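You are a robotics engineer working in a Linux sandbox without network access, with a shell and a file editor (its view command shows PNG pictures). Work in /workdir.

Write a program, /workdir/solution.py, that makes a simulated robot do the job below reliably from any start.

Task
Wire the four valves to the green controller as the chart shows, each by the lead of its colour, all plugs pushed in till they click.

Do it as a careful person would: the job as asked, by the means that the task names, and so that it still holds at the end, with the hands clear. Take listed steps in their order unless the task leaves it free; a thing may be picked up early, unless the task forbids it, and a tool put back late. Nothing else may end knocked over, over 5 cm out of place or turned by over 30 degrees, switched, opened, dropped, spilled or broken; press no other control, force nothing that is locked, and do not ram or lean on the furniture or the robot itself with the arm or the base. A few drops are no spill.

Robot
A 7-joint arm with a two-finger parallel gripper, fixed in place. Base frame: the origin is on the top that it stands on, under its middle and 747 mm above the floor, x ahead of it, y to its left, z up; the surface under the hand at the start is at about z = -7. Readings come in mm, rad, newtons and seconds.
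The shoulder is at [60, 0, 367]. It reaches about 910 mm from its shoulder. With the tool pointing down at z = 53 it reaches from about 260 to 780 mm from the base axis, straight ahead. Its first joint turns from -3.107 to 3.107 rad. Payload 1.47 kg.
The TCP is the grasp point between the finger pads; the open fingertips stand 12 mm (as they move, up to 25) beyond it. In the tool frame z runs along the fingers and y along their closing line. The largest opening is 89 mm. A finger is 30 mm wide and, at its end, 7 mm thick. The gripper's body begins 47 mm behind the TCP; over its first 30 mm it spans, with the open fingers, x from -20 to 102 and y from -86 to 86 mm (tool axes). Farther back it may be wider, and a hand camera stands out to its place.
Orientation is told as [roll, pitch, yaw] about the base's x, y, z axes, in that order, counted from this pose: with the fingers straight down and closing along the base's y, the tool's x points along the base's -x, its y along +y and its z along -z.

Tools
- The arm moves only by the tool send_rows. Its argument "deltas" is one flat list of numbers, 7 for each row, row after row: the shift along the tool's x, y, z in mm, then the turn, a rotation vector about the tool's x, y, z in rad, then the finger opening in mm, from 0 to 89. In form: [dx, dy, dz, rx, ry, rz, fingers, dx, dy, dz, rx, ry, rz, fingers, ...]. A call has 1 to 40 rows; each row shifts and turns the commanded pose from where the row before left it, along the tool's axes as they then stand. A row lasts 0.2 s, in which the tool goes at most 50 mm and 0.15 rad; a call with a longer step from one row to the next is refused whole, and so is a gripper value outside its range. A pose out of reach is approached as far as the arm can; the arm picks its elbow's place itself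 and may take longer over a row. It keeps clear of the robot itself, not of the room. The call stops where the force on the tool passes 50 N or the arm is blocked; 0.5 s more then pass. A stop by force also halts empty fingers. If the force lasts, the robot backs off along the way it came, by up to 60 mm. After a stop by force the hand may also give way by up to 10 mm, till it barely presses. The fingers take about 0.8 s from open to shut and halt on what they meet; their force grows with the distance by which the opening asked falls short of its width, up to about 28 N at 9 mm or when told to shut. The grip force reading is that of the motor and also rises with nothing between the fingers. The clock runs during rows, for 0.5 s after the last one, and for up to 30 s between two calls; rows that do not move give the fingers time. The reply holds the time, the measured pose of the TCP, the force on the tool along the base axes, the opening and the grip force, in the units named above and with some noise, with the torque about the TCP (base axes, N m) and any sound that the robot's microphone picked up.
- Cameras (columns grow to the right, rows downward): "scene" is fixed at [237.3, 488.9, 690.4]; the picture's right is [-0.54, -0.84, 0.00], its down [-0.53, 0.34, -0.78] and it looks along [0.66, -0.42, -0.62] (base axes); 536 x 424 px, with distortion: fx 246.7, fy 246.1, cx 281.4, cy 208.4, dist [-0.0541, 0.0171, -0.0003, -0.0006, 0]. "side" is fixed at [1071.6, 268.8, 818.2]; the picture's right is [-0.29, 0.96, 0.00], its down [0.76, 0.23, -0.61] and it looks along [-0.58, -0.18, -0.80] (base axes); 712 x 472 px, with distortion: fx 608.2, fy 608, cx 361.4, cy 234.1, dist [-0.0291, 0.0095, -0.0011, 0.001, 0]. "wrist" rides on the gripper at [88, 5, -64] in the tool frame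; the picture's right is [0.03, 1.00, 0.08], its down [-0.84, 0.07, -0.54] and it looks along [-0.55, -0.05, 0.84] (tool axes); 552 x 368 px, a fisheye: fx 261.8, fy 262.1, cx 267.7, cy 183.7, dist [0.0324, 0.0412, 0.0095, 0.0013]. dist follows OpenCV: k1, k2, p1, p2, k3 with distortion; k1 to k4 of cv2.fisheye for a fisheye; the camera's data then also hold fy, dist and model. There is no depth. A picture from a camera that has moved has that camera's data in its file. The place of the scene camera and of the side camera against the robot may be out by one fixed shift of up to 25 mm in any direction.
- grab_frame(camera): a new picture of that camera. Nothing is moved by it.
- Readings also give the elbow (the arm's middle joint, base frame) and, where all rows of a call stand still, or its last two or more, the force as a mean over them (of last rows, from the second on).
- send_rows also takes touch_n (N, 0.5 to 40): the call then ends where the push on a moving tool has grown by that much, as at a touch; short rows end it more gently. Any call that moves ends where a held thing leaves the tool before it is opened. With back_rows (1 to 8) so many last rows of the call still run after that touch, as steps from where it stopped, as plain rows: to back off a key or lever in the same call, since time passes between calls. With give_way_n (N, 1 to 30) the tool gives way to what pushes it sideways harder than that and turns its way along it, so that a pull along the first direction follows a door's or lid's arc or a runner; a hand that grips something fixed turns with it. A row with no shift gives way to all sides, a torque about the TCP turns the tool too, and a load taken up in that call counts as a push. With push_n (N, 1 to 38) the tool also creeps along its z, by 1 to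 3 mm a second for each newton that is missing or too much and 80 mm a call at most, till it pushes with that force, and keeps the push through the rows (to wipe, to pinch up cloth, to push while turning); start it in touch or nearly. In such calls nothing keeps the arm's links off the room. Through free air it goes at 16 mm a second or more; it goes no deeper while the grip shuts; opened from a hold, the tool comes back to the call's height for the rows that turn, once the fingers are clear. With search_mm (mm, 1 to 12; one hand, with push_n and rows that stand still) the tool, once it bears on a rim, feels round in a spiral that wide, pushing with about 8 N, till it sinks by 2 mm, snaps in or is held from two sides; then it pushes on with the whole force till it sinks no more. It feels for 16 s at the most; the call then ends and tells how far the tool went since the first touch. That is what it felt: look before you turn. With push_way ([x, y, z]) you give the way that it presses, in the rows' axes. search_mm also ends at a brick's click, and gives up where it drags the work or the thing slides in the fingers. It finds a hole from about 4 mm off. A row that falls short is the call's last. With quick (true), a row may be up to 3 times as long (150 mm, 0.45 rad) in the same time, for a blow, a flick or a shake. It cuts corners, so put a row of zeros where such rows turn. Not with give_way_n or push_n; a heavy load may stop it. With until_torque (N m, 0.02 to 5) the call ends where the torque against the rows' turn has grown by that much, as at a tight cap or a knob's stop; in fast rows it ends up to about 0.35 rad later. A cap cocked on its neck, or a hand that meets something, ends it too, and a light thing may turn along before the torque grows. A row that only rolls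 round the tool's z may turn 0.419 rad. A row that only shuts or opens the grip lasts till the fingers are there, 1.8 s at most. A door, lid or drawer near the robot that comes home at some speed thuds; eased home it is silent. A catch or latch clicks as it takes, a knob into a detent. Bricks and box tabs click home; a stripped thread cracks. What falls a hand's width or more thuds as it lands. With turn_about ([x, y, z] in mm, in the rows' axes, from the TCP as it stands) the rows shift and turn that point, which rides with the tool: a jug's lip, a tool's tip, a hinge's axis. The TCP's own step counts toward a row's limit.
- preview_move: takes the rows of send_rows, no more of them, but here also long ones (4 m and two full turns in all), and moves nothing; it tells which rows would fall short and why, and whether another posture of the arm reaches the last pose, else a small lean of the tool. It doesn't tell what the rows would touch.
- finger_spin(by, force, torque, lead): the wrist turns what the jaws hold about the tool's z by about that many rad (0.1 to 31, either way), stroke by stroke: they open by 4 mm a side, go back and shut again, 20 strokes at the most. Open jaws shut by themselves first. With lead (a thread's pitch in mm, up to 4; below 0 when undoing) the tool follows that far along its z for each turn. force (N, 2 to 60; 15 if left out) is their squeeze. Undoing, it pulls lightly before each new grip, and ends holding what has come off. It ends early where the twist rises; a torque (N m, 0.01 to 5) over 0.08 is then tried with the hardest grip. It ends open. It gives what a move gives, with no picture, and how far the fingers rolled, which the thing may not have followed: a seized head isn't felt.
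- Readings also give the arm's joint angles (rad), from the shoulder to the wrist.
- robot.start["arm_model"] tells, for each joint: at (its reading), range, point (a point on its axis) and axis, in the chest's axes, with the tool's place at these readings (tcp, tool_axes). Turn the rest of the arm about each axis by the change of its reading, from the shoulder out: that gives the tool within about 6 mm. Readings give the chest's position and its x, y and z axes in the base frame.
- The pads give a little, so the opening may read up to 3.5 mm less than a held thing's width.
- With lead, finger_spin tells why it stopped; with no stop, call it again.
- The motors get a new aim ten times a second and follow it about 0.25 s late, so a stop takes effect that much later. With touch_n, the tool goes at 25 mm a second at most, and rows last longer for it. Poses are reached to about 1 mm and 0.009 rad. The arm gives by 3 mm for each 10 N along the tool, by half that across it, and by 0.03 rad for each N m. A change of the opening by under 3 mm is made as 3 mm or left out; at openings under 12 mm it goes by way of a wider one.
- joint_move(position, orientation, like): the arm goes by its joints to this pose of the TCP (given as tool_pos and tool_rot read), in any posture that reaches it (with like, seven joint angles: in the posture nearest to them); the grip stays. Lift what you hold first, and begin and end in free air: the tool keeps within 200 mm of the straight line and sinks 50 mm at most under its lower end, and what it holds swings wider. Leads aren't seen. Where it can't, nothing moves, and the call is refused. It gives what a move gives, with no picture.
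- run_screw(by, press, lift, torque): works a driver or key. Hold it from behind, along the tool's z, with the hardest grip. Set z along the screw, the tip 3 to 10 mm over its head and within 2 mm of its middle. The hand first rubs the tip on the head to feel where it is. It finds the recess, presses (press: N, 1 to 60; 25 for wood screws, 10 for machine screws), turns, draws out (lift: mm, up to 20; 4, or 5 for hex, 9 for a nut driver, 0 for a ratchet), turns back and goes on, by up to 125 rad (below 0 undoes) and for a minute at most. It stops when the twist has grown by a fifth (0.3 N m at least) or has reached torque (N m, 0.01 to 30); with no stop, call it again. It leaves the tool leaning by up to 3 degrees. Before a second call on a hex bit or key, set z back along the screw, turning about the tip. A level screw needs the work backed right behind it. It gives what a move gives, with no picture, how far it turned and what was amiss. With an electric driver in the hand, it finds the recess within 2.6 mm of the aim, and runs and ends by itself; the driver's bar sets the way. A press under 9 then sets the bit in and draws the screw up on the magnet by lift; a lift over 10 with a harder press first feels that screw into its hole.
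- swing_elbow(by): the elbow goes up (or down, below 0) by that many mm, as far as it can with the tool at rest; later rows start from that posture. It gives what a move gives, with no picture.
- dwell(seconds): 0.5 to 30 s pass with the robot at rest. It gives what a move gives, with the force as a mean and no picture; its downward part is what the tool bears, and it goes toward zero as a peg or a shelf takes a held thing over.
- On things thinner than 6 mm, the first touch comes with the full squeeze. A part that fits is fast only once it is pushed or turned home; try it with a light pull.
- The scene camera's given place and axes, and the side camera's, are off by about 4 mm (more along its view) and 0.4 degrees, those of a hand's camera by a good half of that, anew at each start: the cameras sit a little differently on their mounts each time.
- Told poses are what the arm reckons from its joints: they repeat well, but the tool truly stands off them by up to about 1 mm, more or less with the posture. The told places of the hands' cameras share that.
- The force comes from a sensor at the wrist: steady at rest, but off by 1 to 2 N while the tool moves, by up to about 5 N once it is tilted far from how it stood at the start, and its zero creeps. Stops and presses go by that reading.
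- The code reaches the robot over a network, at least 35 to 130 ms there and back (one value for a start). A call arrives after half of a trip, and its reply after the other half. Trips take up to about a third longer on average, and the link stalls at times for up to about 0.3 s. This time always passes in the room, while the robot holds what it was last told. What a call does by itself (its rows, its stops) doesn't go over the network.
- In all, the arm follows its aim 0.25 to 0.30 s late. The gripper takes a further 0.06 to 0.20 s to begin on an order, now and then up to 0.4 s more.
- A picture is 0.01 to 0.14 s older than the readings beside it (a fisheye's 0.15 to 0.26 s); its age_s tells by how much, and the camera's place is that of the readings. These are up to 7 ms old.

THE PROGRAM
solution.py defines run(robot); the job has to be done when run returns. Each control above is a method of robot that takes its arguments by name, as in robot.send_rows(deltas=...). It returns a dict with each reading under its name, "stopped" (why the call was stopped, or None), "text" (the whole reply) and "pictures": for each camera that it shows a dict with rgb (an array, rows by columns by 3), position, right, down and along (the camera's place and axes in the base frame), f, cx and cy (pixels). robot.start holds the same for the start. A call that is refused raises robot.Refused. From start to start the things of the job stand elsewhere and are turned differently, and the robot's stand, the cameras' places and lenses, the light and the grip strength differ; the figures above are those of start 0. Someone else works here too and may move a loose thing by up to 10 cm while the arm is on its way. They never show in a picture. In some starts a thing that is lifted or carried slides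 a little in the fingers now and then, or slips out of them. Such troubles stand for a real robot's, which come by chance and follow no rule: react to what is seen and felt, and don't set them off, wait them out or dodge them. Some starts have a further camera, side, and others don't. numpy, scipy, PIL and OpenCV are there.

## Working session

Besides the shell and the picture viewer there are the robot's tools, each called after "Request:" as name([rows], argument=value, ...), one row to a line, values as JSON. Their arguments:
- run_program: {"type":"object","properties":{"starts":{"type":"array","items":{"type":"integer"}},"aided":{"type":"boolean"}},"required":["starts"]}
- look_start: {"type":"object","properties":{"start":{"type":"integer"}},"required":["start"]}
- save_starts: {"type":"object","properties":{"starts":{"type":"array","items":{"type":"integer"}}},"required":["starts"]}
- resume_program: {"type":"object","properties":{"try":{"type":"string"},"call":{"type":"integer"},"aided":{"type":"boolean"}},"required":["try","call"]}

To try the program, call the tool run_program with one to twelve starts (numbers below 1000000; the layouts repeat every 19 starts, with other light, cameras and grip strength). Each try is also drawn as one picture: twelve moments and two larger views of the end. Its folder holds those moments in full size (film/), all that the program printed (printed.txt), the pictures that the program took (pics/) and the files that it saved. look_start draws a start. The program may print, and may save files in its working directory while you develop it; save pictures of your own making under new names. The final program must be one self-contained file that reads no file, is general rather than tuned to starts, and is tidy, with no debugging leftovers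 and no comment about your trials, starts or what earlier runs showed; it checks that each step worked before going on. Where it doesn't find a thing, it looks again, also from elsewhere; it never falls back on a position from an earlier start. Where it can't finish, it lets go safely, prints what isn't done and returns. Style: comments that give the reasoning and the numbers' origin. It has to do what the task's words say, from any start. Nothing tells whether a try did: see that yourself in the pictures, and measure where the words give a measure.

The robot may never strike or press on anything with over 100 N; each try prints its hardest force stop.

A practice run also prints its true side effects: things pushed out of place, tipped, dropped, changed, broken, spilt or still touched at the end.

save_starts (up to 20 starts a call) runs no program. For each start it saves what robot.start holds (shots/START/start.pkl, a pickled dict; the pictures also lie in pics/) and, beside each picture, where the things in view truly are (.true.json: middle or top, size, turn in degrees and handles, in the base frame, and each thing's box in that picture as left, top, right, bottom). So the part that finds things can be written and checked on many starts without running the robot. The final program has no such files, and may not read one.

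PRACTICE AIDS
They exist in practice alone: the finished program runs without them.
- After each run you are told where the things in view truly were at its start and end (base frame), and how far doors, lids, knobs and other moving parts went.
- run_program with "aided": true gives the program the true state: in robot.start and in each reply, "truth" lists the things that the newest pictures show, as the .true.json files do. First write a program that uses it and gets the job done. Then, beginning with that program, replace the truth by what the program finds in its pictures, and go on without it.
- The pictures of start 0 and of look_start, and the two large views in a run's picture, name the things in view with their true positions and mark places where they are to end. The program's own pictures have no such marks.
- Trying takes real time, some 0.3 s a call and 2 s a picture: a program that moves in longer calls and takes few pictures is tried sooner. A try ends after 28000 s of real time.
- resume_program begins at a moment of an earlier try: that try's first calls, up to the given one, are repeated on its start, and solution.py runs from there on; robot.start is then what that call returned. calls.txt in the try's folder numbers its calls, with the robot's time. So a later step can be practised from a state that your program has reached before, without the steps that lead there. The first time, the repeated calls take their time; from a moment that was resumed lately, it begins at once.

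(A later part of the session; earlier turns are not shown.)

```bash
cd /workdir && cat src/c_board.py src/d_colour.py src/e_chart.py
```

```text
# ------------------------------------------------------------------- board

# The sockets as measured in wrist pictures: along the row, towards the labels, above the
# table.  The outer four are on the valves, the inner four on the controller.  This is only
# the pattern that is searched for; each socket is then measured by itself.
SOCKET_PATTERN = np.array([[-231, -4.6, 81.5], [-148, -4.6, 81.5], [-50, 0, 57.6], [-16.7, 0, 57.6],
                           [16.7, 0, 57.6], [50, 0, 57.6], [148, -4.6, 81.5], [231, -4.6, 81.5]])
VALVES, STATIONS = [0, 1, 6, 7], [2, 3, 4, 5]
EAST, NORTH = level(0.0), level(np.pi / 2)


def hole_contrast(grey, mm):
    """How much darker each pixel is than the darkest part of a ring 7 mm around it (holes are 6 mm wide)."""
    radius = round(7 / mm)
    ring = cv2.circle(np.zeros((2 * radius + 1,) * 2, np.uint8), (radius, radius), radius, 1)
    smooth = cv2.GaussianBlur(grey, (0, 0), 1 / mm)
    return cv2.erode(smooth, ring) - smooth


def find_socket_pattern(view):
    """Rough places of the eight sockets from one picture, or None.  The table is near z = 0."""
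    top = SOCKET_PATTERN[0, 2]
    points = grid(top * UP, EAST, NORTH, np.arange(50.0, 950), np.arange(-450.0, 450))
    contrast = hole_contrast(view.sample(points).mean(2), 1.0)
    peaks = (contrast == cv2.dilate(contrast, np.ones((9, 9)))) & (contrast > 8)
    holes = points[peaks][np.argsort(-contrast[peaks])[:250]]
    if len(holes) < 7:
        return None
    tree = cKDTree(view.pixel(holes))
    best, best_miss = None, 14.0   # pixels over all eight, of which one hidden socket takes 5
    for first, last in itertools.permutations(holes, 2):
        scale = np.linalg.norm(last - first) / np.ptp(SOCKET_PATTERN[:, 0])
        if not 0.85 < scale < 1.15:
            continue
        along = unit(last - first)
        frame = np.array([along, np.cross(UP, along), UP])
        sockets = first + scale * (SOCKET_PATTERN - SOCKET_PATTERN[0]) @ frame
        miss = np.minimum(tree.query(view.pixel(sockets))[0], 5.0).sum()
        # The controller's top is pale on the labels' side of the row and dark green on the other.
        pale, dark = (view.sample(sockets[None, STATIONS] + side * 22 * frame[1]).mean() for side in (0.5, -1))
        if miss < best_miss and pale > dark:
            best, best_miss = sockets, miss
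    return best


def find_hole(view, near, reach):
    """The pixel of the middle of a socket's hole within `reach` of a point, or None."""
    steps = np.arange(-reach - 8, reach + 8.1, 0.5)
    points = grid(near, EAST, NORTH, steps, steps)
    if not view.shows(near, 15):
        return None
    grey = view.sample(points).mean(2)
    contrast = hole_contrast(grey, 0.5) * (np.linalg.norm(points - near, axis=2) < reach)
    depth = contrast.max()
    if depth < 12:   # grey levels; the grain stays under this
        return None
    middle = points[np.unravel_index(contrast.argmax(), contrast.shape)]
    for _ in range(3):
        radius = np.linalg.norm(points - middle, axis=2)
        around = np.median(grey[(radius > 5.5) & (radius < 7.5)])
        weight = np.clip(around - grey - 0.3 * depth, 1e-6, 0.4 * depth) * (radius < 5.5)
        middle = np.tensordot(weight, points) / weight.sum()
    return view.pixel(middle)


def fit_sockets(views, rough):
    """The sockets and the camera's mounting error that agree best with all views."""
    sockets, error = rough, np.zeros(6)
    told_within = np.r_[[2.5] * 3, [0.004] * 3]   # stated accuracy of the hand camera's pose

    def misses(values):
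        for view in views:
            view.remount(values[24:])
        seen = [(view.pixel(values[3 * i:3 * i + 3]) - pixel) / 0.5 for view, i, pixel in sightings]
        return np.r_[np.ravel(seen), values[24:] / told_within]

    for reach in (13.0, 6.0, 3.0):   # the first stays under half the distance of two stations
        sightings = [(view, i, find_hole(view.remount(error), socket, reach))
                     for view in views for i, socket in enumerate(sockets)]
        sightings = [s for s in sightings if s[2] is not None]
        if np.bincount([i for _, i, _ in sightings], minlength=8).min() < 2:
            raise Trouble("a socket was not seen from two sides")
        fit = least_squares(misses, np.r_[sockets.ravel(), error], loss="soft_l1", f_scale=2.0,
                            x_scale=np.r_[np.ones(24), told_within])
        sockets, error = fit.x[:24].reshape(8, 3), fit.x[24:]
    if np.median(np.abs(misses(fit.x))) > 1.5:
        raise Trouble("the views of the sockets disagree")
    return sockets, error


class Board:
    """The valve board.  Its own axes run along the row, towards the labels, and up from the table."""

    # Boxes round the plate, the pipe, the controller and the two pairs of valves, as measured in wrist pictures.
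    PARTS = np.array([[(-282, -85, 0), (282, 51, 8)], [(-300, -78, 0), (300, -46, 44)], [(-72, -35, 0), (72, 39, 58)],
                      [(-261, -46, 0), (-118, 26, 82)], [(118, -46, 0), (261, 26, 82)]])

    def __init__(self, sockets):
        self.sockets = sockets
        self.along = unit((sockets[7] - sockets[0]) * [1, 1, 0])
        self.outward = np.cross(UP, self.along)
        self.frame = np.array([self.along, self.outward, UP])
        self.heading = heading_of(self.outward)
        self.scale = np.linalg.norm(sockets[7] - sockets[0]) / np.ptp(SOCKET_PATTERN[:, 0])
        self.origin = (sockets - self.scale * SOCKET_PATTERN @ self.frame).mean(0)

    def point(self, along, outward, up):
        return self.origin + np.array([along, outward, up]) @ self.frame

    def local(self, points):
        return (points - self.origin) @ self.frame.T

    def distance(self, points):
        return box_distance(self.local(points), self.scale * self.PARTS)


# ----------------------------------------------------------------- colours

# Hue in degrees of each lead once the picture's cast is taken out, and how far it may stray.
HUES = {"red": (0, 22), "yellow": (47, 18), "green": (138, 35), "blue": (222, 25)}
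CORD_COLOUR, PLUG_COLOUR = 0.14, 0.3   # least saturations: a thin cord is paled by the blur


def balanced(rgb):
    """The picture with the table's grey as (1, 1, 1): the table fills most of its brighter half."""
    grey = rgb.mean(2)
    return rgb / np.median(rgb[grey >= np.median(grey)], axis=0).astype(np.float32)


def colour_strengths(rgb):
    """For each lead colour, the saturation of the pixels that have its hue; and the brightness of all."""
    hue, saturation, value = cv2.split(cv2.cvtColor(cv2.GaussianBlur(balanced(rgb), (0, 0), 0.6), cv2.COLOR_RGB2HSV))
    # Saturation is the same in light and shade, but near black it is mere grain.
    strength = saturation * np.minimum(value / 0.3, 1)
    return {colour: strength * (np.abs((hue - middle + 180) % 360 - 180) < spread)
            for colour, (middle, spread) in HUES.items()}, value


def blobs(mask, least):
    """The pixels (column, row) of each connected part of a mask that has at least so many."""
    count, labels, stats, _ = cv2.connectedComponentsWithStats(mask.astype(np.uint8))
    return [np.argwhere(labels == i)[:, ::-1] for i in range(1, count) if stats[i, cv2.CC_STAT_AREA] >= least]


# ------------------------------------------------------------------- chart

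class Chart:
    """The wiring chart.  Its proportions were measured in wrist pictures, for a width of 400 mm."""

    HALF_WIDTH, FACE, DEPTH, SLOPE = 200.0, 293.0, 186.0, deg(60)
    ROWS = (37.5, 86.3, 135.0, 183.7)   # the coloured bars, up the face from its foot
    BAR = (-119.3, 61.5)                # their ends, to the reader's right of the middle
    NUMBER, NAME = (-163.0, -123.0), (67.0, 179.0)   # the boxes at their ends, centred 9 mm higher

    def __init__(self, x, y, heading, scale, table):
        self.foot = np.array([x, y, table])
        self.scale = scale
        self.front = level(heading)
        self.right = np.cross(UP, self.front)
        self.rise = UP * np.sin(self.SLOPE) - self.front * np.cos(self.SLOPE)
        self.colours = ()

    def face(self, rights, rises):
        return grid(self.foot, self.right * self.scale, self.rise * self.scale,
                    np.asarray(rights, float), np.asarray(rises, float))

    def distance(self, points):
        """A lower bound of the distance from the wedge that the chart and its prop fill."""
        off = points - self.foot
        return np.max([off @ np.cross(self.right, self.rise),
                       np.abs(off @ self.right) - self.HALF_WIDTH * self.scale,
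                       -off @ self.front - self.DEPTH * self.scale,
                       off[..., 2] - self.FACE * self.rise[2] * self.scale], axis=0)

    def still_there(self, views):
        """Whether the lowest bar shows from end to end where it was."""
        bar = self.face(np.linspace(self.BAR[0] + 15, self.BAR[1] - 15, 10), self.ROWS[0] + np.arange(-4, 5, 2))
        return np.max([view.sample(bar, view.colours[self.colours[0]]) for view in views], axis=(0, 1)).min() > PLUG_COLOUR

    def blank_out(self, view):
        """Take the chart's colours out of a view, so that they do not pass for leads."""
        face = view.pixel(self.face(np.linspace(-180, 100, 12), np.linspace(15, self.FACE, 12))).astype(np.int32)
        rim = np.vstack([face[0], face[:, -1], face[-1, ::-1], face[::-1, 0]])
        for strength in view.colours.values():
            cv2.fillPoly(strength, [rim], 0)


def find_chart(view, table):
    """The chart, from the ends of its four coloured bars in one picture, or None."""
    candidates = []
    for colour, strength in view.colours.items():
        bars = []
        for pixels in sorted(blobs(strength * view.brightness > 0.27, 60), key=len)[-4:]:
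            middle = pixels.mean(0)
            way = np.linalg.svd(pixels - middle, full_matrices=False)[2][0]
            run = (pixels - middle) @ way
            ends = middle + np.outer([run.min(), run.max()], way)
            rays = view.ray(ends)
            bars.append((rays[:, 2].sum(), colour, ends if np.cross(*rays)[2] < 0 else ends[::-1]))
        candidates.append(bars)

    def misses(values, ends):
        return (view.pixel(Chart(*values, table).face(Chart.BAR, Chart.ROWS)) - ends).ravel()

    guesses = []
    for bars in itertools.product(*candidates):
        _, colours, ends = zip(*sorted(bars, key=lambda bar: bar[0]))   # the lowest first
        left, right = view.at_height(ends[0], table + Chart.ROWS[0] * np.sin(Chart.SLOPE))
        heading = heading_of(right - left) - np.pi / 2
        foot = left - Chart(0, 0, heading, 1, table).face(Chart.BAR, Chart.ROWS)[0, 0]
        values = [foot[0], foot[1], heading, 1.0]
        guesses.append((np.abs(misses(values, np.array(ends))).mean(), values, colours, np.array(ends)))
    for _, values, colours, ends in sorted(guesses, key=lambda guess: guess[0])[:3]:
        fit = least_squares(misses, values, args=(ends,), x_scale=[100, 100, 1, 1], loss="soft_l1")
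        if np.percentile(np.abs(fit.fun), 80) < 3 and 0.8 < fit.x[3] < 1.25:
            chart = Chart(*fit.x, table)
            chart.colours = colours
            return chart
    return None


def lettering(patch):
    """The dark print in a grey patch, cut to its box and brought to a common size, or None."""
    paper = cv2.morphologyEx(patch, cv2.MORPH_CLOSE, np.ones((21, 21)))   # wider than any stroke
    ink = paper - patch
    parts = [part for part in blobs(ink > 0.45 * np.percentile(ink, 97), 40)
             if part.min() > 0 and np.all(part.max(0) < np.array(patch.shape[::-1]) - 1) and np.ptp(part[:, 1]) > 10]
    if not parts:
        return None
    (left, top), (right, bottom) = np.vstack(parts).min(0), np.vstack(parts).max(0)
    ink = cv2.resize(ink[top:bottom + 1, left:right + 1], (64, 20), interpolation=cv2.INTER_AREA)
    ink = cv2.GaussianBlur(ink, (0, 0), 0.8).ravel()
    return unit(ink - ink.mean())


def pair_up(printed, labelled):
    """For each lettering on the chart, the index of the label (seen in several views) that is most like it."""
    likeness = np.array([[max([a @ b for b in seen if a is not None and b is not None], default=0.0)
                          for seen in labelled] for a in printed])
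    rows, labels = linear_sum_assignment(-likeness)
    # The same text correlates at over 0.9, different ones at under 0.7.  Three sure pairs settle the fourth.
    if np.sort(likeness[rows, labels])[1] < 0.8:
        raise Trouble("the chart's print does not match the labels")
    return labels


def read_wiring(chart, chart_view, board, board_views):
    """For each colour, the two sockets (their indices) that its row of the chart names."""
    def on_chart(span, sign):
        return [lettering(sign * chart_view.sample(chart.face(np.arange(*span, 0.5),
                                                              row + np.arange(27.5, -10, -0.5))).mean(2))
                for row in chart.ROWS]

    def on_board(index, half_width, outward, height):
        points = grid(board.point(*(SOCKET_PATTERN[index] * [1, 0, 0] + height * UP) * board.scale),
                      -board.along * board.scale, board.outward * board.scale,
                      np.arange(-half_width, half_width, 0.4), np.arange(*outward, 0.4))
        return [lettering(view.sample(points).mean(2)) for view in board_views if view.shows(points).all()]

    # Names lie on the plate in front of the valves, numbers on the controller in front of its sockets.
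    valves = pair_up(on_chart(chart.NAME, 1), [on_board(i, 33, (28, 49), 8) for i in VALVES])
    stations = pair_up(on_chart(chart.NUMBER, -1), [on_board(i, 14, (12, 40), 58) for i in STATIONS])
    return {colour: sorted([VALVES[valve], STATIONS[station]])
            for colour, valve, station in zip(chart.colours, valves, stations)}
```

```bash
cd /workdir && cat src/f_plugs.py; cat dev/quiet.py dev/debug.py dev/off.py dev/pushes.py build.sh
```

```text
# ------------------------------------------------------------------- plugs

# A plug as measured in close wrist pictures, for a board of scale 1: its coloured body, the pin
# in front of that and the black boot behind it.
PLUG_LENGTH, PLUG_WIDTH, PIN_LENGTH, BOOT_LENGTH, BOOT_WIDTH = 24.0, 13.6, 9.0, 9.0, 7.5
CORD_WIDTH, LEAD_LENGTH = 4.0, 570.0   # from the middle of one plug to that of the other


@dataclass
class Plug:
    colour: str
    middle: np.ndarray   # of the coloured body
    way: np.ndarray      # from the cord to the pin


@dataclass
class Outline:
    """What one view shows of a plug: the ray to its middle, and its long way and size as angles."""
    view: View
    ray: np.ndarray
    way: np.ndarray
    length: float
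    width: float


def disc(radius):
    return cv2.getStructuringElement(cv2.MORPH_ELLIPSE, (2 * round(radius) + 1,) * 2)


def outline_at(view, colour, point):
    """The outline of the thick coloured thing that is seen at this point, or None."""
    mm, ray = 0.5, unit(point - view.origin)
    steps = np.arange(-32, 32.1, mm)
    across = unit(np.cross(view.axes[:, 1], ray))
    points = grid(point, across, np.cross(ray, across), steps, steps)   # square on, so that nothing is skewed
    strength = view.sample(points, view.colours[colour])
    near = np.linalg.norm(points - point, axis=2) < 6
    full = np.percentile(strength[near], 75)
    if full < PLUG_COLOUR:
        return None
    # Closing bridges a gleam or a cord that lies across; opening takes cords away.
    mask = cv2.morphologyEx((strength > 0.4 * full).astype(np.uint8), cv2.MORPH_CLOSE, disc(3 / mm))
    labels = cv2.connectedComponents(cv2.morphologyEx(mask, cv2.MORPH_OPEN, disc(4.5 / mm)))[1]
    if not labels[near].any():
        return None
    body = points[labels == np.bincount(labels[near])[1:].argmax() + 1]
    if not view.shows(body).all() or np.linalg.norm(body - point, axis=1).max() > 31:
        return None
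    middle = body.mean(0)
    ways = np.linalg.svd(body - middle, full_matrices=False)[2]
    length, width = np.ptp(body @ ways[:2].T, axis=0) / np.linalg.norm(middle - view.origin)
    return Outline(view, unit(middle - view.origin), ways[0], length, width)


def outlines_in(view, colour, table):
    """The outlines of all things of this colour that are thicker than two cords."""
    mask = cv2.morphologyEx((view.colours[colour] > PLUG_COLOUR).astype(np.uint8), cv2.MORPH_CLOSE, disc(2))
    depth = cv2.distanceTransform(mask, cv2.DIST_L2, 5)
    found = []
    for pixels in blobs((depth == cv2.dilate(depth, disc(6))) & (depth > 2), 1):
        pixel = pixels[len(pixels) // 2]
        point = view.at_height(pixel, table + PLUG_WIDTH / 2)
        half_width = depth[pixel[1], pixel[0]] * np.linalg.norm(point - view.origin) / view.focal[0]
        if view.ray(pixel)[2] < -0.4 and CORD_WIDTH < half_width < 1.5 * PLUG_WIDTH:
            outline = outline_at(view, colour, point)
            if outline and all(np.linalg.norm(outline.ray - other.ray) > outline.width / 2 for other in found):
                found.append(outline)
    return found


def plug_from(colour, middle, outlines):
    """The plug whose axis lies along all these outlines."""
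    # Each outline puts the axis into a plane; a round one tells little.  In doubt the plug lies level.
    planes = [np.cross(o.ray, o.way) * (o.length / o.width - 1) for o in outlines] + [0.15 * UP]
    way = np.linalg.svd(np.array(planes))[2][2]

    def cord_side(sign):
        """The boot is black and the cord goes on behind it; ahead of the pin there is neither."""
        side = unit(np.cross(way, outlines[0].ray))
        boot = grid(middle, side, sign * way, np.arange(-1.0, 2), PLUG_LENGTH / 2 + np.arange(3.0, BOOT_LENGTH + 1))
        cord = grid(middle, side, sign * way, np.arange(-6.0, 7), PLUG_LENGTH / 2 + BOOT_LENGTH + np.arange(3.0, 12))
        return sum(np.minimum(o.view.sample(cord, o.view.colours[colour]).max(1) / CORD_COLOUR, 1).mean()
                   - 2 * o.view.sample(boot).mean() / np.median(o.view.rgb) for o in outlines)

    return Plug(colour, middle, way if cord_side(-1) > cord_side(1) else -way)


def find_plugs(views, colour, board):
    """All plugs of this colour that at least two of the views agree on, the best seen first."""
    table, width = board.origin[2], PLUG_WIDTH * board.scale
    outlines = [outline for view in views for outline in outlines_in(view, colour, table)]

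    def agreeing(point):
        ranges = [np.linalg.norm(point - o.view.origin) for o in outlines]
        return [o for o, far in zip(outlines, ranges)
                if np.linalg.norm(o.view.origin + far * o.ray - point) < 3.5
                and 0.75 < o.width * far / width < 1.3 and o.length * far / width < 2.4]

    plugs = []
    while True:
        points = [meet([a.view.origin, b.view.origin], [a.ray, b.ray])[0]
                  for a, b in itertools.combinations(outlines, 2) if a.view is not b.view]
        group = max((agreeing(point) for point in points if table < point[2] < table + 160), key=len, default=[])
        if len(group) < 2:
            return plugs
        plugs.append(plug_from(colour, meet([o.view.origin for o in group], [o.ray for o in group])[0], group))
        outlines = [o for o in outlines if all(o is not used for used in group)]


def face_ahead(view, plug, radius):
    """How far ahead of its supposed middle a plug's face is seen, or None.  The face is lit even between the fingers."""
    side = unit(np.cross(plug.way, view.origin - plug.middle))
    ahead = np.arange(-6.0, 30, 0.25)
    top = grid(plug.middle + radius * np.cross(side, plug.way), side, plug.way, np.arange(-4.0, 4.1), ahead)
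    strength = ndimage.gaussian_filter1d(np.median(view.sample(top, view.colours[plug.colour]), axis=1), 2)
    fall = strength[:-12] - strength[12:]
    return ahead[fall.argmax() + 6] if fall.max() > PLUG_COLOUR / 2 else None


def trace_cord(views, colour, table):
    """Points on the cord of this colour: along the ray of each of its pixels, where other views see it too."""
    gaps, ridges = [], []
    for view in views:
        mask = (cv2.morphologyEx(view.colours[colour], cv2.MORPH_TOPHAT, disc(9)) > CORD_COLOUR).astype(np.uint8)
        inside, outside = (cv2.distanceTransform(m, cv2.DIST_L2, 5) for m in (mask, 1 - mask))
        gap = cv2.GaussianBlur(outside - inside, (0, 0), 0.8)   # in pixels, below 0 on the cord
        gaps.append(gap)
        ridges.append(np.argwhere((gap < 0) & (gap < cv2.erode(gap, disc(1)) + 0.15))[:, ::-1])
    heights, found = table + np.arange(2.0, 170, 1.5), [np.empty((0, 3))]
    for view, ridge in zip(views, ridges):
        ridge = ridge[view.ray(ridge)[:, 2] < -0.6]   # at a flatter angle the height is too unsure
        if len(ridge) == 0:
            continue
        points = view.at_height(ridge[:, None], heights)
        seen = np.array([np.where(other.shows(points), np.clip(other.sample(points, gap), -1.5, 2), 1)
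                         for other, gap in zip(views, gaps) if other is not view])
        best = (seen.sum(0) + 0.1 * np.sqrt(heights - table)).argmin(1)   # in doubt, the lower place
        rays = np.arange(len(ridge))
        witnesses = (seen[:, rays, best] < 0.3).sum(0) + (heights[best] < table + 10)   # the table counts as one
        found.append(points[rays, best][witnesses >= 2])
    points = np.vstack(found)
    return points[cKDTree(points).query_ball_point(points, 5.0, return_length=True) >= 6]


import builtins, pickle
_log=open('log.txt','w') if __import__('os').getcwd()!='/workdir' else __import__('sys').stdout
def print(*a,**k): builtins.print(*a,file=_log,flush=True)
np.set_printoptions(suppress=True,precision=2,linewidth=200)

_n=[0]; _calls=open('trace.txt','w')
_read0=Arm._read
def _read(self,reply,way=()):
    _read0(self,reply,way)
    builtins.print(_n[0],reply.get('time_s'),self.place,np.degrees([self.pose.heading,self.pose.lean]).round(),'F',self.force,'w',self.width,'q',np.array(reply['joint angles']),reply.get('stopped'),self.heard,file=_calls,flush=True)
    if self.heard and 'snap' not in self.heard: print('  HEARD',self.heard)
Arm._read=_read
class _R:
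    def __init__(s,r): s.r=r; s.start=r.start; s.Refused=r.Refused; s.last=None
    def __getattr__(s,k):
        def f(**a):
            _n[0]+=1; o=getattr(s.r,k)(**a)
            if k=='grab_frame': s.last=o
            if k=='preview_move': builtins.print(_n[0],'preview',o['text'][:200],file=_calls,flush=True)
            return o
        return f
_look0=Arm.look; _k=[0]
def _look(self):
    v=_look0(self); o=self.robot.last; _k[0]+=1; v.k=_k[0]
    P=dict(o['pictures']['wrist']); P['rgb']=np.asarray(P['rgb'],np.uint8)
    pickle.dump(dict(P=P,R=self.axes,p=self.place,e=self.mount_error,truth=o.get('truth'),call=_n[0]),open(f'v{_k[0]:03d}.pkl','wb'))
    s=''
    for t in o.get('truth') or []:
        l=(np.array(t['centre'])-self.place)@self.axes if 'centre' in t else None
        if t['name'].endswith('plug') and np.linalg.norm(l)<55: s+=f" true {t['name']} {l.round(1)} tilt {t.get('tilt')}"
    if self.opening<80 or _k[0]>9: print(f'    [v{_k[0]} call {_n[0]}]'+s)
    return v
Arm.look=_look
_sv=Job.survey
def _survey(self,*a):
    pickle.dump(dict(S=self.board.sockets,e=self.arm.mount_error,chart=self.chart.__dict__,wiring=self.wiring),open('job.pkl','wb'))
    print('SURVEY call',_n[0],'t',self.arm.reply['time_s'],sorted(self.clicked)); sc=_sv(self,*a)
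    print('  loose',{c[0]:[(*p.middle.round().astype(int).tolist(),round(np.degrees(heading_of(p.way)))) for p in P] for c,P in sc.loose.items()})
    return sc
Job.survey=_survey
_run0=run
def run(robot):
    try: _run0(_R(robot))
    except Exception:
        import traceback; print(traceback.format_exc())
from data import *
def raw(run,k): return pickle.load(open(f'/workdir/runs/{run}/v{k:03d}.pkl','rb'))
def view(run,k):
    d=raw(run,k); v=View(d['P'],d['R']).remount(d['e']); v.d=d; return v
def job(run):
    j=pickle.load(open(f'/workdir/runs/{run}/job.pkl','rb')); ch=Chart(0,0,0,1,0); ch.__dict__.update(j['chart']); return Board(j['S']),ch
def scene(run,k,n=4):
    return Scene([view(run,k+i) for i in range(n)],*job(run))
def last(run): return len(glob.glob(f'/workdir/runs/{run}/v*.pkl'))
if __name__=='__main__':
    ims=[]
    for a in sys.argv[3:]:
        r,ks=a.split(':')
        for k in ks.split(','):
            k=int(k); k=k if k>0 else last(r)+k
            im=cv2.resize(raw(r,k)['P']['rgb'],None,fx=float(sys.argv[2]),fy=float(sys.argv[2]),interpolation=cv2.INTER_AREA); cv2.putText(im,f'{r[4:]}:{k}',(3,14),0,.5,(255,255,0)); ims.append(im)
    mont(ims,int(sys.argv[1]))
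import re,sys,glob
for f in sorted(glob.glob(f'/workdir/runs/{sys.argv[1]}_start*/log.txt')):
    print(f)
    for blk in open(f).read().split('plug in ')[1:]:
        P=[[float(x) for x in re.findall(r'-?\d+\.?\d*',l)] for l in blk.splitlines() if l.startswith('   push')]
        if not P: continue
        c=re.search(r"colour='(\w+)",blk).group(1); idx=re.search(r'\)\) (\d) ',blk).group(1)
        print(' ',c[0],idx,'snap' if 'snap' in blk else 'NO  ',f'xy{P[-1][0]:.1f},{P[-1][1]:.1f}',' '.join(f'{p[2]:.1f}:{p[5]:.0f}' for p in P[1:18:2]+P[-1:]))
#!/bin/bash
cd /workdir; cat src/*.py "$@" > solution.py; python3 -m py_compile solution.py
```

View /workdir/start0/pics/000_side.png

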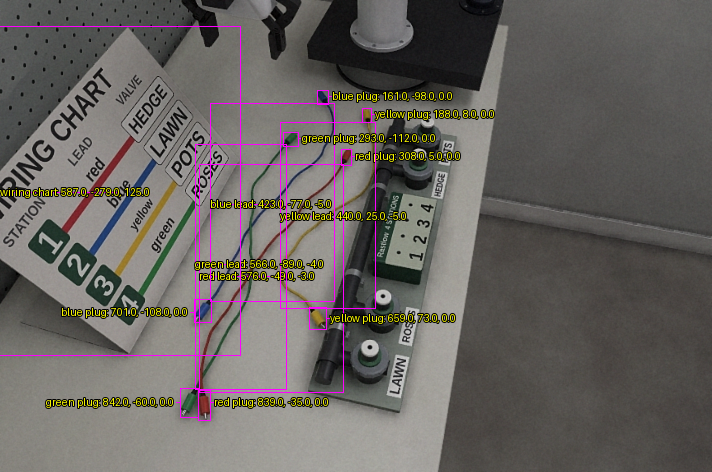

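```bash
cd /workdir && ./build.sh dev/quiet.py dev/debug.py && nproc
```

```text
2
```

Request:
run_program(starts=[0,4,9,10], aided=true)

```text
start 0: the program ran to its end; ended at 1059 s after 639 calls; force stops 1, the hardest at 50 N; side effects: none; picture: runs/009_start0/film.png
truly, at the start (base frame, mm): red lead middle [576.0, -49.0, -3.0]; red plug middle [839.0, -35.0, 0.0], turned -64.0 degrees; red plug middle [308.0, 5.0, 0.0], turned 86.0 degrees; blue lead middle [423.0, -77.0, -5.0]; blue plug middle [701.0, -108.0, 0.0], turned -100.0 degrees; blue plug middle [161.0, -98.0, 0.0], turned 141.0 degrees; yellow lead middle [440.0, 25.0, -5.0]; yellow plug middle [659.0, 73.0, 0.0], turned -41.0 degrees; yellow plug middle [188.0, 8.0, 0.0], turned 117.0 degrees; green lead middle [566.0, -89.0, -4.0]; green plug middle [842.0, -60.0, 0.0], turned -26.0 degrees; green plug middle [293.0, -112.0, 0.0], turned -104.0 degrees; wiring chart middle [587.0, -279.0, 125.0], turned -179.0 degrees
truly, at the end (base frame, mm): red lead middle [502.0, 214.0, 121.0]; red plug middle [535.0, 163.0, 58.0], turned -87.0 degrees; red plug middle [338.0, 147.0, 82.0], turned 126.0 degrees; blue lead middle [608.0, 82.0, 66.0]; blue plug middle [716.0, 169.0, 82.0], turned -98.0 degrees; blue plug middle [502.0, 161.0, 61.0], turned 112.0 degrees; yellow lead middle [370.0, 77.0, 77.0]; yellow plug middle [468.0, 159.0, 58.0], turned -81.0 degrees; yellow plug middle [255.0, 142.0, 82.0], turned 154.0 degrees; green lead middle [560.0, 83.0, 77.0]; green plug middle [633.0, 164.0, 82.0], turned -66.0 degrees; green plug middle [435.0, 157.0, 58.0], turned 57.0 degrees; wiring chart middle [587.0, -279.0, 125.0], turned -179.0 degrees

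start 4: the program ran to its end; ended at 1134 s after 683 calls; force stops 0; side effects: none; picture: runs/009_start4/film.png
truly, at the start (base frame, mm): red lead middle [577.0, -72.0, -5.0]; red plug middle [852.0, -107.0, 0.0], turned -93.0 degrees; red plug middle [302.0, -46.0, 0.0], turned 14.0 degrees; blue lead middle [601.0, -129.0, -3.0]; blue plug middle [872.0, -146.0, 0.0], turned -83.0 degrees; blue plug middle [330.0, -87.0, 0.0], turned 98.0 degrees; yellow lead middle [482.0, -28.0, -5.0]; yellow plug middle [754.0, -32.0, 0.0], turned -75.0 degrees; yellow plug middle [215.0, 38.0, 0.0], turned -110.0 degrees; green lead middle [400.0, -16.0, -3.0]; green plug middle [624.0, -115.0, 0.0], turned 131.0 degrees; green plug middle [173.0, 23.0, 1.0], turned 133.0 degrees; wiring chart middle [461.0, -275.0, 126.0], turned -171.0 degrees
truly, at the end (base frame, mm): red lead middle [429.0, 42.0, 101.0]; red plug middle [556.0, 123.0, 63.0], turned -93.0 degrees; red plug middle [343.0, 129.0, 89.0], turned 82.0 degrees; blue lead middle [619.0, -57.0, 35.0]; blue plug middle [838.0, -156.0, 0.0], turned -91.0 degrees; blue plug middle [520.0, 125.0, 63.0], turned 76.0 degrees; yellow lead middle [386.0, 50.0, 87.0]; yellow plug middle [485.0, 127.0, 63.0], turned -93.0 degrees; yellow plug middle [254.0, 134.0, 89.0], turned 154.0 degrees; green lead middle [504.0, 59.0, 90.0]; green plug middle [661.0, 113.0, 89.0], turned -65.0 degrees; green plug middle [449.0, 129.0, 63.0], turned 76.0 degrees; wiring chart middle [448.0, -248.0, 126.0], turned -164.0 degrees

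start 9: the program ran to its end; ended at 1101 s after 632 calls; force stops 0; side effects: none; picture: runs/009_start9/film.png
truly, at the start (base frame, mm): red lead middle [444.0, 37.0, -6.0]; red plug middle [696.0, 98.0, -2.0], turned -98.0 degrees; red plug middle [187.0, -8.0, -2.0], turned -94.0 degrees; blue lead middle [450.0, -56.0, -6.0]; blue plug middle [720.0, 18.0, -2.0], turned -65.0 degrees; blue plug middle [190.0, -151.0, -2.0], turned -84.0 degrees; yellow lead middle [563.0, 108.0, -6.0]; yellow plug middle [835.0, 146.0, -2.0], turned -77.0 degrees; yellow plug middle [292.0, 63.0, -2.0], turned -77.0 degrees; green lead middle [527.0, 18.0, -6.0]; green plug middle [800.0, 88.0, -2.0], turned -74.0 degrees; green plug middle [252.0, -47.0, -2.0], turned -75.0 degrees; wiring chart middle [523.0, -180.0, 124.0], turned -177.0 degrees
truly, at the end (base frame, mm): red lead middle [439.0, 102.0, 77.0]; red plug middle [535.0, 204.0, 56.0], turned -105.0 degrees; red plug middle [339.0, 176.0, 81.0], turned 98.0 degrees; blue lead middle [598.0, 122.0, 96.0]; blue plug middle [715.0, 220.0, 81.0], turned 24.0 degrees; blue plug middle [502.0, 200.0, 57.0], turned -80.0 degrees; yellow lead middle [466.0, 56.0, 31.0]; yellow plug middle [469.0, 196.0, 57.0], turned -58.0 degrees; yellow plug middle [448.0, 98.0, -2.0], turned -46.0 degrees; green lead middle [529.0, 110.0, 82.0]; green plug middle [633.0, 211.0, 81.0], turned -115.0 degrees; green plug middle [436.0, 192.0, 57.0], turned 97.0 degrees; wiring chart middle [522.0, -183.0, 124.0], turned -176.0 degrees

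start 10: the program ran to its end; ended at 1587 s after 919 calls; force stops 0; side effects: none; picture: runs/009_start10/film.png
truly, at the start (base frame, mm): red lead middle [423.0, -52.0, -3.0]; red plug middle [692.0, -99.0, 0.0], turned 179.0 degrees; red plug middle [153.0, -5.0, 0.0], turned 78.0 degrees; blue lead middle [453.0, -169.0, -5.0]; blue plug middle [724.0, -242.0, 0.0], turned 91.0 degrees; blue plug middle [223.0, -27.0, 0.0], turned 17.0 degrees; yellow lead middle [523.0, -56.0, -4.0]; yellow plug middle [785.0, -108.0, 0.0], turned -89.0 degrees; yellow plug middle [263.0, -17.0, 0.0], turned 103.0 degrees; green lead middle [581.0, -78.0, -4.0]; green plug middle [861.0, -55.0, 0.0], turned 95.0 degrees; green plug middle [301.0, -95.0, 0.0], turned 86.0 degrees; wiring chart middle [469.0, -327.0, 125.0], turned 171.0 degrees
truly, at the end (base frame, mm): red lead middle [456.0, 14.0, 80.0]; red plug middle [544.0, 81.0, 58.0], turned 82.0 degrees; red plug middle [345.0, 99.0, 83.0], turned -7.0 degrees; blue lead middle [579.0, 6.0, 59.0]; blue plug middle [725.0, 57.0, 83.0], turned -23.0 degrees; blue plug middle [510.0, 85.0, 58.0], turned -72.0 degrees; yellow lead middle [371.0, 26.0, 77.0]; yellow plug middle [477.0, 89.0, 58.0], turned -74.0 degrees; yellow plug middle [262.0, 108.0, 83.0], turned 39.0 degrees; green lead middle [494.0, 15.0, 90.0]; green plug middle [641.0, 66.0, 83.0], turned -58.0 degrees; green plug middle [443.0, 93.0, 58.0], turned -88.0 degrees; wiring chart middle [469.0, -327.0, 125.0], turned 171.0 degrees
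```

```bash
cd /workdir && grep -v "   push" runs/009_start0/log.txt | cut -c1-220
```

```text
SURVEY call 28 t 39.7 []
    [v10 call 33]
    [v11 call 36]
    [v12 call 39]
    [v13 call 42]
  loose {'r': [(313, 4, 0, 176), (836, -37, 0, 32)], 'y': [(656, 70, 0, 52), (192, 9, 0, -156)], 'g': [(298, -112, 0, 167), (837, -59, 0, -1)], 'b': [(696, -107, 0, -7), (165, -95, 0, -136)]}
plug in yellow 3 [656.  70.  -0.] [52. 57.] 26 1
    [v14 call 48]
  close [ 0.55 -0.54  0.  ] -1.2 0.0
  closed 0.2 13.5
    [v15 call 57] true yellow plug [-4.2 -0.  30.9] tilt 90
  in hand -0.5 13.5
  turn [0. 0.]
    [v16 call 63] true yellow plug [-3.7 -0.4 32.1] tilt 1
  in hand -0.0 13.5
  held centre [-3.74  0.   31.4 ]
  shoulder
    [v17 call 81] true yellow plug [ 1.1  1.9 46. ] tilt 2
TROUBLE the hand did not get through (stopped in row 5: the held thing left the tool; the commanded pose is now the measured one)
SURVEY call 96 t 149.2 []
    [v18 call 101]
    [v19 call 104]
    [v20 call 107]
    [v21 call 110]
  loose {'r': [(313, 4, 0, 176), (836, -37, 0, 31)], 'y': [(193, 5, 0, -174)], 'g': [(298, -113, 0, 166), (838, -60, 0, -1)], 'b': [(697, -107, 0, -7), (164, -96, 0, -137)]}
plug in yellow 0 [193.   5.  -0.] [186.  43.] 26 -1
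    [v22 call 116]
  close [1.23 0.72 0.  ] 2.1 0.0
  closed 0.2 13.9
    [v23 call 125] true yellow plug [ 2.2  0.3 32.6] tilt 90
  in hand 0.7 13.9
  turn [0. 0.]
    [v24 call 131] true yellow plug [ 1.7  0.3 33. ] tilt 1
  in hand -0.3 13.5
  held centre [ 2.    0.   33.06]
SURVEY call 146 t 236.2 [0]
    [v25 call 151]
    [v26 call 154]
    [v27 call 157]
    [v28 call 160]
  loose {'r': [(836, -38, 0, 31), (313, 4, 0, 175)], 'y': [], 'g': [(298, -112, 0, 167), (837, -59, 0, -1)], 'b': [(697, -107, 0, -7), (164, -96, 0, -137)]}
no way to take yellow
lay out red [750. -76.  -2.] [13. 50.  3.] [670.  -9.  -0.] True
    [v29 call 166]
  closed 0.4 2.6
SURVEY call 177 t 297.9 [0]
    [v30 call 182]
    [v31 call 185]
    [v32 call 188]
    [v33 call 191]
  loose {'r': [(785, 12, 0, 37), (292, 16, 0, 150)], 'y': [], 'g': [(297, -113, 0, 168), (840, -60, 0, -1)], 'b': [(696, -107, 0, -7), (164, -95, 0, -136)]}
no way to take yellow
plug in red 5 [785.  12.  -0.] [37. 50.] 26 1
    [v34 call 197]
  close [-0.16 -0.47  0.  ] -0.6 0.0
  closed 0.2 13.5
    [v35 call 206] true red plug [-2.   0.1 32.4] tilt 90
  in hand -0.3 13.5
  turn [0. 0.]
    [v36 call 212] true red plug [-1.3  0.2 32.4] tilt 0
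  in hand -0.3 13.5
  held centre [-1.53  0.   31.98]
  shoulder
    [v37 call 231] true red plug [ 0.5  1.9 46.4] tilt 1
SURVEY call 252 t 421.5 [0, 5]
    [v38 call 257]
    [v39 call 260]
    [v40 call 263]
    [v41 call 266]
  loose {'r': [(275, 13, 0, 161)], 'y': [], 'g': [(297, -113, 0, 167), (839, -60, 0, -1)], 'b': [(696, -107, 0, -8), (164, -95, 0, -137)]}
no way to take yellow
lay out red [390. -26.  -5.] [155.  50. 183.] [391. -66.  -0.] True
    [v42 call 272]
  closed 0.1 2.0
SURVEY call 283 t 483.5 [0, 5]
    [v43 call 288]
    [v44 call 291]
    [v45 call 294]
    [v46 call 297]
  loose {'r': [(274, -37, 0, 168)], 'y': [], 'g': [(297, -113, 0, 167), (839, -60, 0, -1)], 'b': [(697, -107, 0, -8), (163, -95, 0, -139)]}
no way to take yellow
plug in red 1 [274. -37.  -0.] [168.  57.] 26 -1
    [v47 call 303]
  close [0.01 0.13 0.  ] -0.3 0.0
  closed 0.4 13.9
    [v48 call 312] true red plug [-3.3 -0.  30.3] tilt 86
  in hand -0.5 13.9
  turn [0. 0.]
    [v49 call 318] true red plug [-4.  -0.7 30.5] tilt 4
  in hand 0.5 13.9
  held centre [-4.39  0.   30.31]
  shoulder
    [v50 call 334] true red plug [ 0.7 -0.1 48.4] tilt 2
SURVEY call 353 t 598.1 [0, 1, 5]
    [v51 call 358]
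    [v52 call 361]
    [v53 call 364]
    [v54 call 367]
  loose {'r': [], 'y': [], 'g': [(297, -113, 0, 167), (839, -60, 0, -1)], 'b': [(722, -110, 0, -12), (179, -91, 0, -149)]}
plug in blue 4 [179. -91.  -0.] [211.  43.] 26 -1
    [v55 call 373]
  close [0.73 1.31 0.  ] -1.0 0.0
  closed 0.2 13.5
    [v56 call 382] true blue plug [ 2.  -0.1 33.4] tilt 91
  in hand 0.7 13.5
  turn [20.  0.]
    [v57 call 390] true blue plug [ 1.3 -0.1 32.5] tilt 1
  in hand -0.8 13.5
  held centre [ 2.03 -0.   32.89]
  shoulder
    [v58 call 407] true blue plug [ 0.3  1.9 46.4] tilt 1
TROUBLE the blue plug did not click
SURVEY call 435 t 730.0 [0, 1, 5]
    [v59 call 440]
    [v60 call 443]
    [v61 call 446]
    [v62 call 449]
  loose {'r': [], 'y': [], 'g': [(297, -113, 0, 169), (840, -60, 0, -1)], 'b': [(726, -114, 0, -1)]}
plug in blue 7 [ 726. -114.   -0.] [-1. 57.] 26 1
    [v63 call 455]
  close [ 0.05 -0.6   0.  ] -0.0 0.0
  closed 0.2 13.5
    [v64 call 464] true blue plug [-3.8 -0.  30.7] tilt 90
  in hand 0.2 13.5
  turn [20.  0.]
    [v65 call 472] true blue plug [-3.8 -0.1 31. ] tilt 1
  in hand -1.3 13.9
  held centre [-3.88 -0.   31.46]
SURVEY call 490 t 824.5 [0, 1, 5, 7]
    [v66 call 495]
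    [v67 call 498]
    [v68 call 501]
    [v69 call 504]
  loose {'r': [], 'y': [], 'g': [(336, -92, 0, -149), (838, -57, 0, -25)], 'b': []}
no way to take blue
plug in green 6 [838. -57.  -0.] [-25.  50.] 26 1
    [v70 call 510]
  close [-0.33  0.42  0.  ] -1.6 0.0
  closed 0.4 13.5
    [v71 call 519] true green plug [-2.  -0.4 32.1] tilt 90
  in hand 0.2 13.5
  turn [0. 0.]
    [v72 call 525] true green plug [-1.5 -0.5 32.3] tilt 1
  in hand -1.0 13.5
  held centre [-1.33  0.   31.89]
SURVEY call 544 t 916.8 [0, 1, 5, 6, 7]
    [v73 call 549]
    [v74 call 552]
    [v75 call 555]
    [v76 call 558]
  loose {'r': [], 'y': [], 'g': [(328, -94, 0, -142)], 'b': []}
no way to take blue
plug in green 2 [328. -94.  -0.] [218.  57.] 26 -1
    [v77 call 564]
  close [-0.27  0.86  0.  ] 0.8 0.0
  closed -0.1 13.9
    [v78 call 573] true green plug [-3.7 -0.1 30.9] tilt 89
  in hand 0.2 13.9
  turn [0. 0.]
    [v79 call 579] true green plug [-5.  -0.6 30.5] tilt 1
  in hand -0.8 13.9
  held centre [-4.58  0.   31.06]
SURVEY call 594 t 1005.3 [0, 1, 2, 5, 6, 7]
    [v80 call 599]
    [v81 call 602]
    [v82 call 605]
    [v83 call 608]
  loose {'r': [], 'y': [], 'g': [], 'b': []}
no way to take blue
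no way to take yellow
SURVEY call 609 t 1024.1 [0, 1, 2, 5, 6, 7]
    [v84 call 614]
    [v85 call 617]
    [v86 call 620]
    [v87 call 623]
  loose {'r': [], 'y': [], 'g': [], 'b': []}
no way to take blue
no way to take yellow
SURVEY call 624 t 1041.3 [0, 1, 2, 5, 6, 7]
    [v88 call 629]
    [v89 call 632]
    [v90 call 635]
    [v91 call 638]
  loose {'r': [], 'y': [], 'g': [], 'b': []}
no way to take yellow
no way to take blue
DONE [0, 1, 2, 5, 6, 7]
```

```bash
cd /workdir && for s in 4 9 10; do echo == $s; grep -E "^(SURVEY|plug in|lay out|TROUBLE|GAVE|DONE|no way|  HEARD|  shoulder|Trace)" runs/009_start$s/log.txt | cut -c1-200; done
```

```text
== 4
SURVEY call 28 t 39.6 []
plug in yellow 3 [750. -33.   1.] [14. 57.] 27 1
  shoulder
SURVEY call 101 t 157.8 [3]
lay out yellow [281.  20.  -5.] [-1.  0. -3.] [313. -64.   1.] True
SURVEY call 133 t 215.1 [3]
plug in yellow 0 [264. -60.   1.] [170.  57.] 27 -1
TROUBLE the hand did not get through (stopped in row 3: the held thing left the tool; the commanded pose is now the measured one)
SURVEY call 162 t 266.6 [3]
plug in yellow 0 [258. -58.   1.] [168.  57.] 27 -1
SURVEY call 212 t 355.0 [0, 3]
lay out green [ 603. -107.   -0.] [146.   0. 177.] [713. -64.   1.] False
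SURVEY call 243 t 415.6 [0, 3]
plug in green 6 [766. -69.   1.] [-3. 57.] 27 1
SURVEY call 296 t 503.8 [0, 3, 6]
lay out green [353. -14.  -2.] [181.   0. 177.] [421. -69.   1.] False
SURVEY call 327 t 564.7 [0, 3, 6]
no way to take green
plug in red 5 [ 849. -106.    1.] [-5. 57.] 27 1
SURVEY call 396 t 682.3 [0, 3, 5, 6]
plug in green 2 [313. -67.   1.] [218.  50.] 27 -1
SURVEY call 448 t 772.5 [0, 2, 3, 5, 6]
lay out red [349. -46.  -5.] [166.  25. 177.] [340. -65.   1.] True
SURVEY call 479 t 832.1 [0, 2, 3, 5, 6]
plug in red 1 [262. -61.   1.] [177.  57.] 27 -1
SURVEY call 531 t 921.4 [0, 1, 2, 3, 5, 6]
plug in blue 4 [334. -86.   1.] [185.  57.] 27 -1
  shoulder
SURVEY call 605 t 1039.2 [0, 1, 2, 3, 4, 5, 6]
no way to take blue
SURVEY call 623 t 1063.5 [0, 1, 2, 3, 4, 5, 6]
no way to take blue
SURVEY call 638 t 1080.9 [0, 1, 2, 3, 4, 5, 6]
no way to take blue
SURVEY call 653 t 1098.5 [0, 1, 2, 3, 4, 5, 6]
no way to take blue
SURVEY call 668 t 1116.3 [0, 1, 2, 3, 4, 5, 6]
no way to take blue
DONE [0, 1, 2, 3, 4, 5, 6]
== 9
SURVEY call 28 t 39.5 []
lay out yellow [344.  72.  -6.] [190.   0. 187.] [365.  23.  -2.] False
SURVEY call 59 t 97.0 []
lay out yellow [568.  79.  -6.] [27. 25.  7.] [493.  18.  -2.] True
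SURVEY call 90 t 171.6 []
plug in yellow 3 [757. 114.  -2.] [23. 43.] 26 1
SURVEY call 142 t 262.9 [3]
no way to take yellow
plug in red 1 [190.  -8.  -2.] [177.  57.] 26 -1
SURVEY call 194 t 350.0 [1, 3]
no way to take yellow
plug in red 5 [696. 106.  -2.] [32. 57.] 26 -1
SURVEY call 244 t 434.5 [1, 3, 5]
no way to take yellow
plug in green 2 [258. -45.  -2.] [191.  57.] 26 -1
SURVEY call 294 t 520.5 [1, 2, 3, 5]
no way to take yellow
plug in green 6 [810.  89.  -2.] [11. 50.] 26 1
SURVEY call 349 t 611.9 [1, 2, 3, 5, 6]
lay out blue [683.   3.  -6.] [25.  0.  7.] [701.  23.  -2.] True
SURVEY call 380 t 666.7 [1, 2, 3, 5, 6]
lay out blue [387. -58.  -6.] [201.  25. 187.] [479.  -3.  -2.] True
SURVEY call 411 t 735.9 [1, 2, 3, 5, 6]
lay out blue [368. -58.  -6.] [206.  50. 187.] [358. -18.  -2.] False
SURVEY call 442 t 799.8 [1, 2, 3, 5, 6]
plug in blue 4 [283. -39.  -2.] [208.  57.] 26 -1
  shoulder
SURVEY call 520 t 924.9 [1, 2, 3, 4, 5, 6]
plug in blue 7 [842.  31.  -2.] [ 4. 50.] 26 1
  shoulder
SURVEY call 603 t 1053.1 [1, 2, 3, 4, 5, 6, 7]
plug in yellow 0 [441.  92.  -2.] [49. 43.] 26 1
TROUBLE the fingers closed to 7.6 mm, which is not just a plug
DONE [1, 2, 3, 4, 5, 6, 7]
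== 10
SURVEY call 28 t 40.5 []
plug in yellow 3 [ 781. -107.   -0.] [ 1. 57.] 26 1
SURVEY call 80 t 136.2 [3]
lay out yellow [518. -61.  -1.] [179.  50. 174.] [544. -79.  -0.] True
SURVEY call 111 t 209.4 [3]
lay out yellow [436. -81.  -5.] [162.   0. 174.] [442. -88.  -0.] True
SURVEY call 142 t 278.1 [3]
plug in yellow 0 [318.   6.  -0.] [133.  57.] 26 -1
SURVEY call 208 t 389.0 [0, 3]
plug in red 5 [698. -72.  -0.] [-4. 43.] 26 1
SURVEY call 261 t 479.0 [0, 3, 5]
lay out red [254. -17.  -5.] [-9.  0. -6.] [374. -80.  -0.] True
SURVEY call 292 t 542.0 [0, 3, 5]
plug in red 1 [286. -66.  -0.] [164.  57.] 26 -1
  shoulder
SURVEY call 364 t 659.0 [0, 1, 3, 5]
lay out blue [235. -65.  -4.] [109.  25. 174.] [278. -90.  -0.] True
SURVEY call 397 t 716.2 [0, 1, 3, 5]
plug in blue 4 [240. -80.  -0.] [183.  50.] 26 -1
SURVEY call 450 t 811.2 [0, 1, 3, 4, 5]
lay out blue [ 718. -228.   -4.] [-16.   0.  -6.] [ 685. -155.   -0.] True
SURVEY call 481 t 871.3 [0, 1, 3, 4, 5]
plug in blue 7 [ 736. -160.   -0.] [-8. 57.] 26 1
  shoulder
TROUBLE the hand did not get through (stopped in row 5: the held thing left the tool; the commanded pose is now the measured one)
SURVEY call 567 t 1004.1 [0, 1, 3, 4, 5]
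lay out blue [693. -11. 127.] [51.  0. -6.] [ 604. -106.   -0.] False
TROUBLE the hand did not get through (stopped in row 2: the force on the tool changed by as much as was asked; the commanded pose now lies on the row's line, as far along as the tool got)
SURVEY call 597 t 1049.1 [0, 1, 3, 4, 5]
lay out blue [705.  -2. 123.] [47.  0. -6.] [ 624. -108.   -0.] False
TROUBLE the hand did not get through (stopped in row 2: the force on the tool changed by as much as was asked; the commanded pose now lies on the row's line, as far along as the tool got)
SURVEY call 627 t 1094.2 [0, 1, 3, 4, 5]
lay out green [328. -46.   4.] [162.  25. 174.] [320. -74.  -0.] True
TROUBLE the hand did not get through (stopped in row 4: the force on the tool changed by as much as was asked; the commanded pose now lies on the row's line, as far along as the tool got)
SURVEY call 659 t 1157.6 [0, 1, 3, 4, 5]
lay out green [341. -49.   4.] [163.   0. 174.] [333. -76.  -0.] True
SURVEY call 690 t 1216.1 [0, 1, 3, 4, 5]
plug in green 2 [285. -68.  -0.] [177.  57.] 26 -1
SURVEY call 740 t 1303.9 [0, 1, 2, 3, 4, 5]
lay out green [618. -87.  -4.] [33. 25. -6.] [ 584. -103.   -0.] True
SURVEY call 772 t 1362.1 [0, 1, 2, 3, 4, 5]
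plug in green 6 [ 657. -109.   -0.] [-1. 57.] 26 1
  shoulder
TROUBLE the hand did not get through (stopped in row 5: the held thing left the tool; the commanded pose is now the measured one)
SURVEY call 850 t 1486.4 [0, 1, 2, 3, 4, 5]
no way to take green
lay out blue [712.   5. 121.] [47.  0. -6.] [ 636. -109.   -0.] False
TROUBLE the fingers closed to 0.0 mm, which is not one cord
SURVEY call 877 t 1527.6 [0, 1, 2, 3, 4, 5]
no way to take green
lay out blue [713.  20. 112.] [62.  0. -6.] [ 651. -111.   -0.] False
TROUBLE the fingers closed to 0.0 mm, which is not one cord
SURVEY call 904 t 1569.1 [0, 1, 2, 3, 4, 5]
no way to take blue
no way to take green
DONE [0, 1, 2, 3, 4, 5]
```

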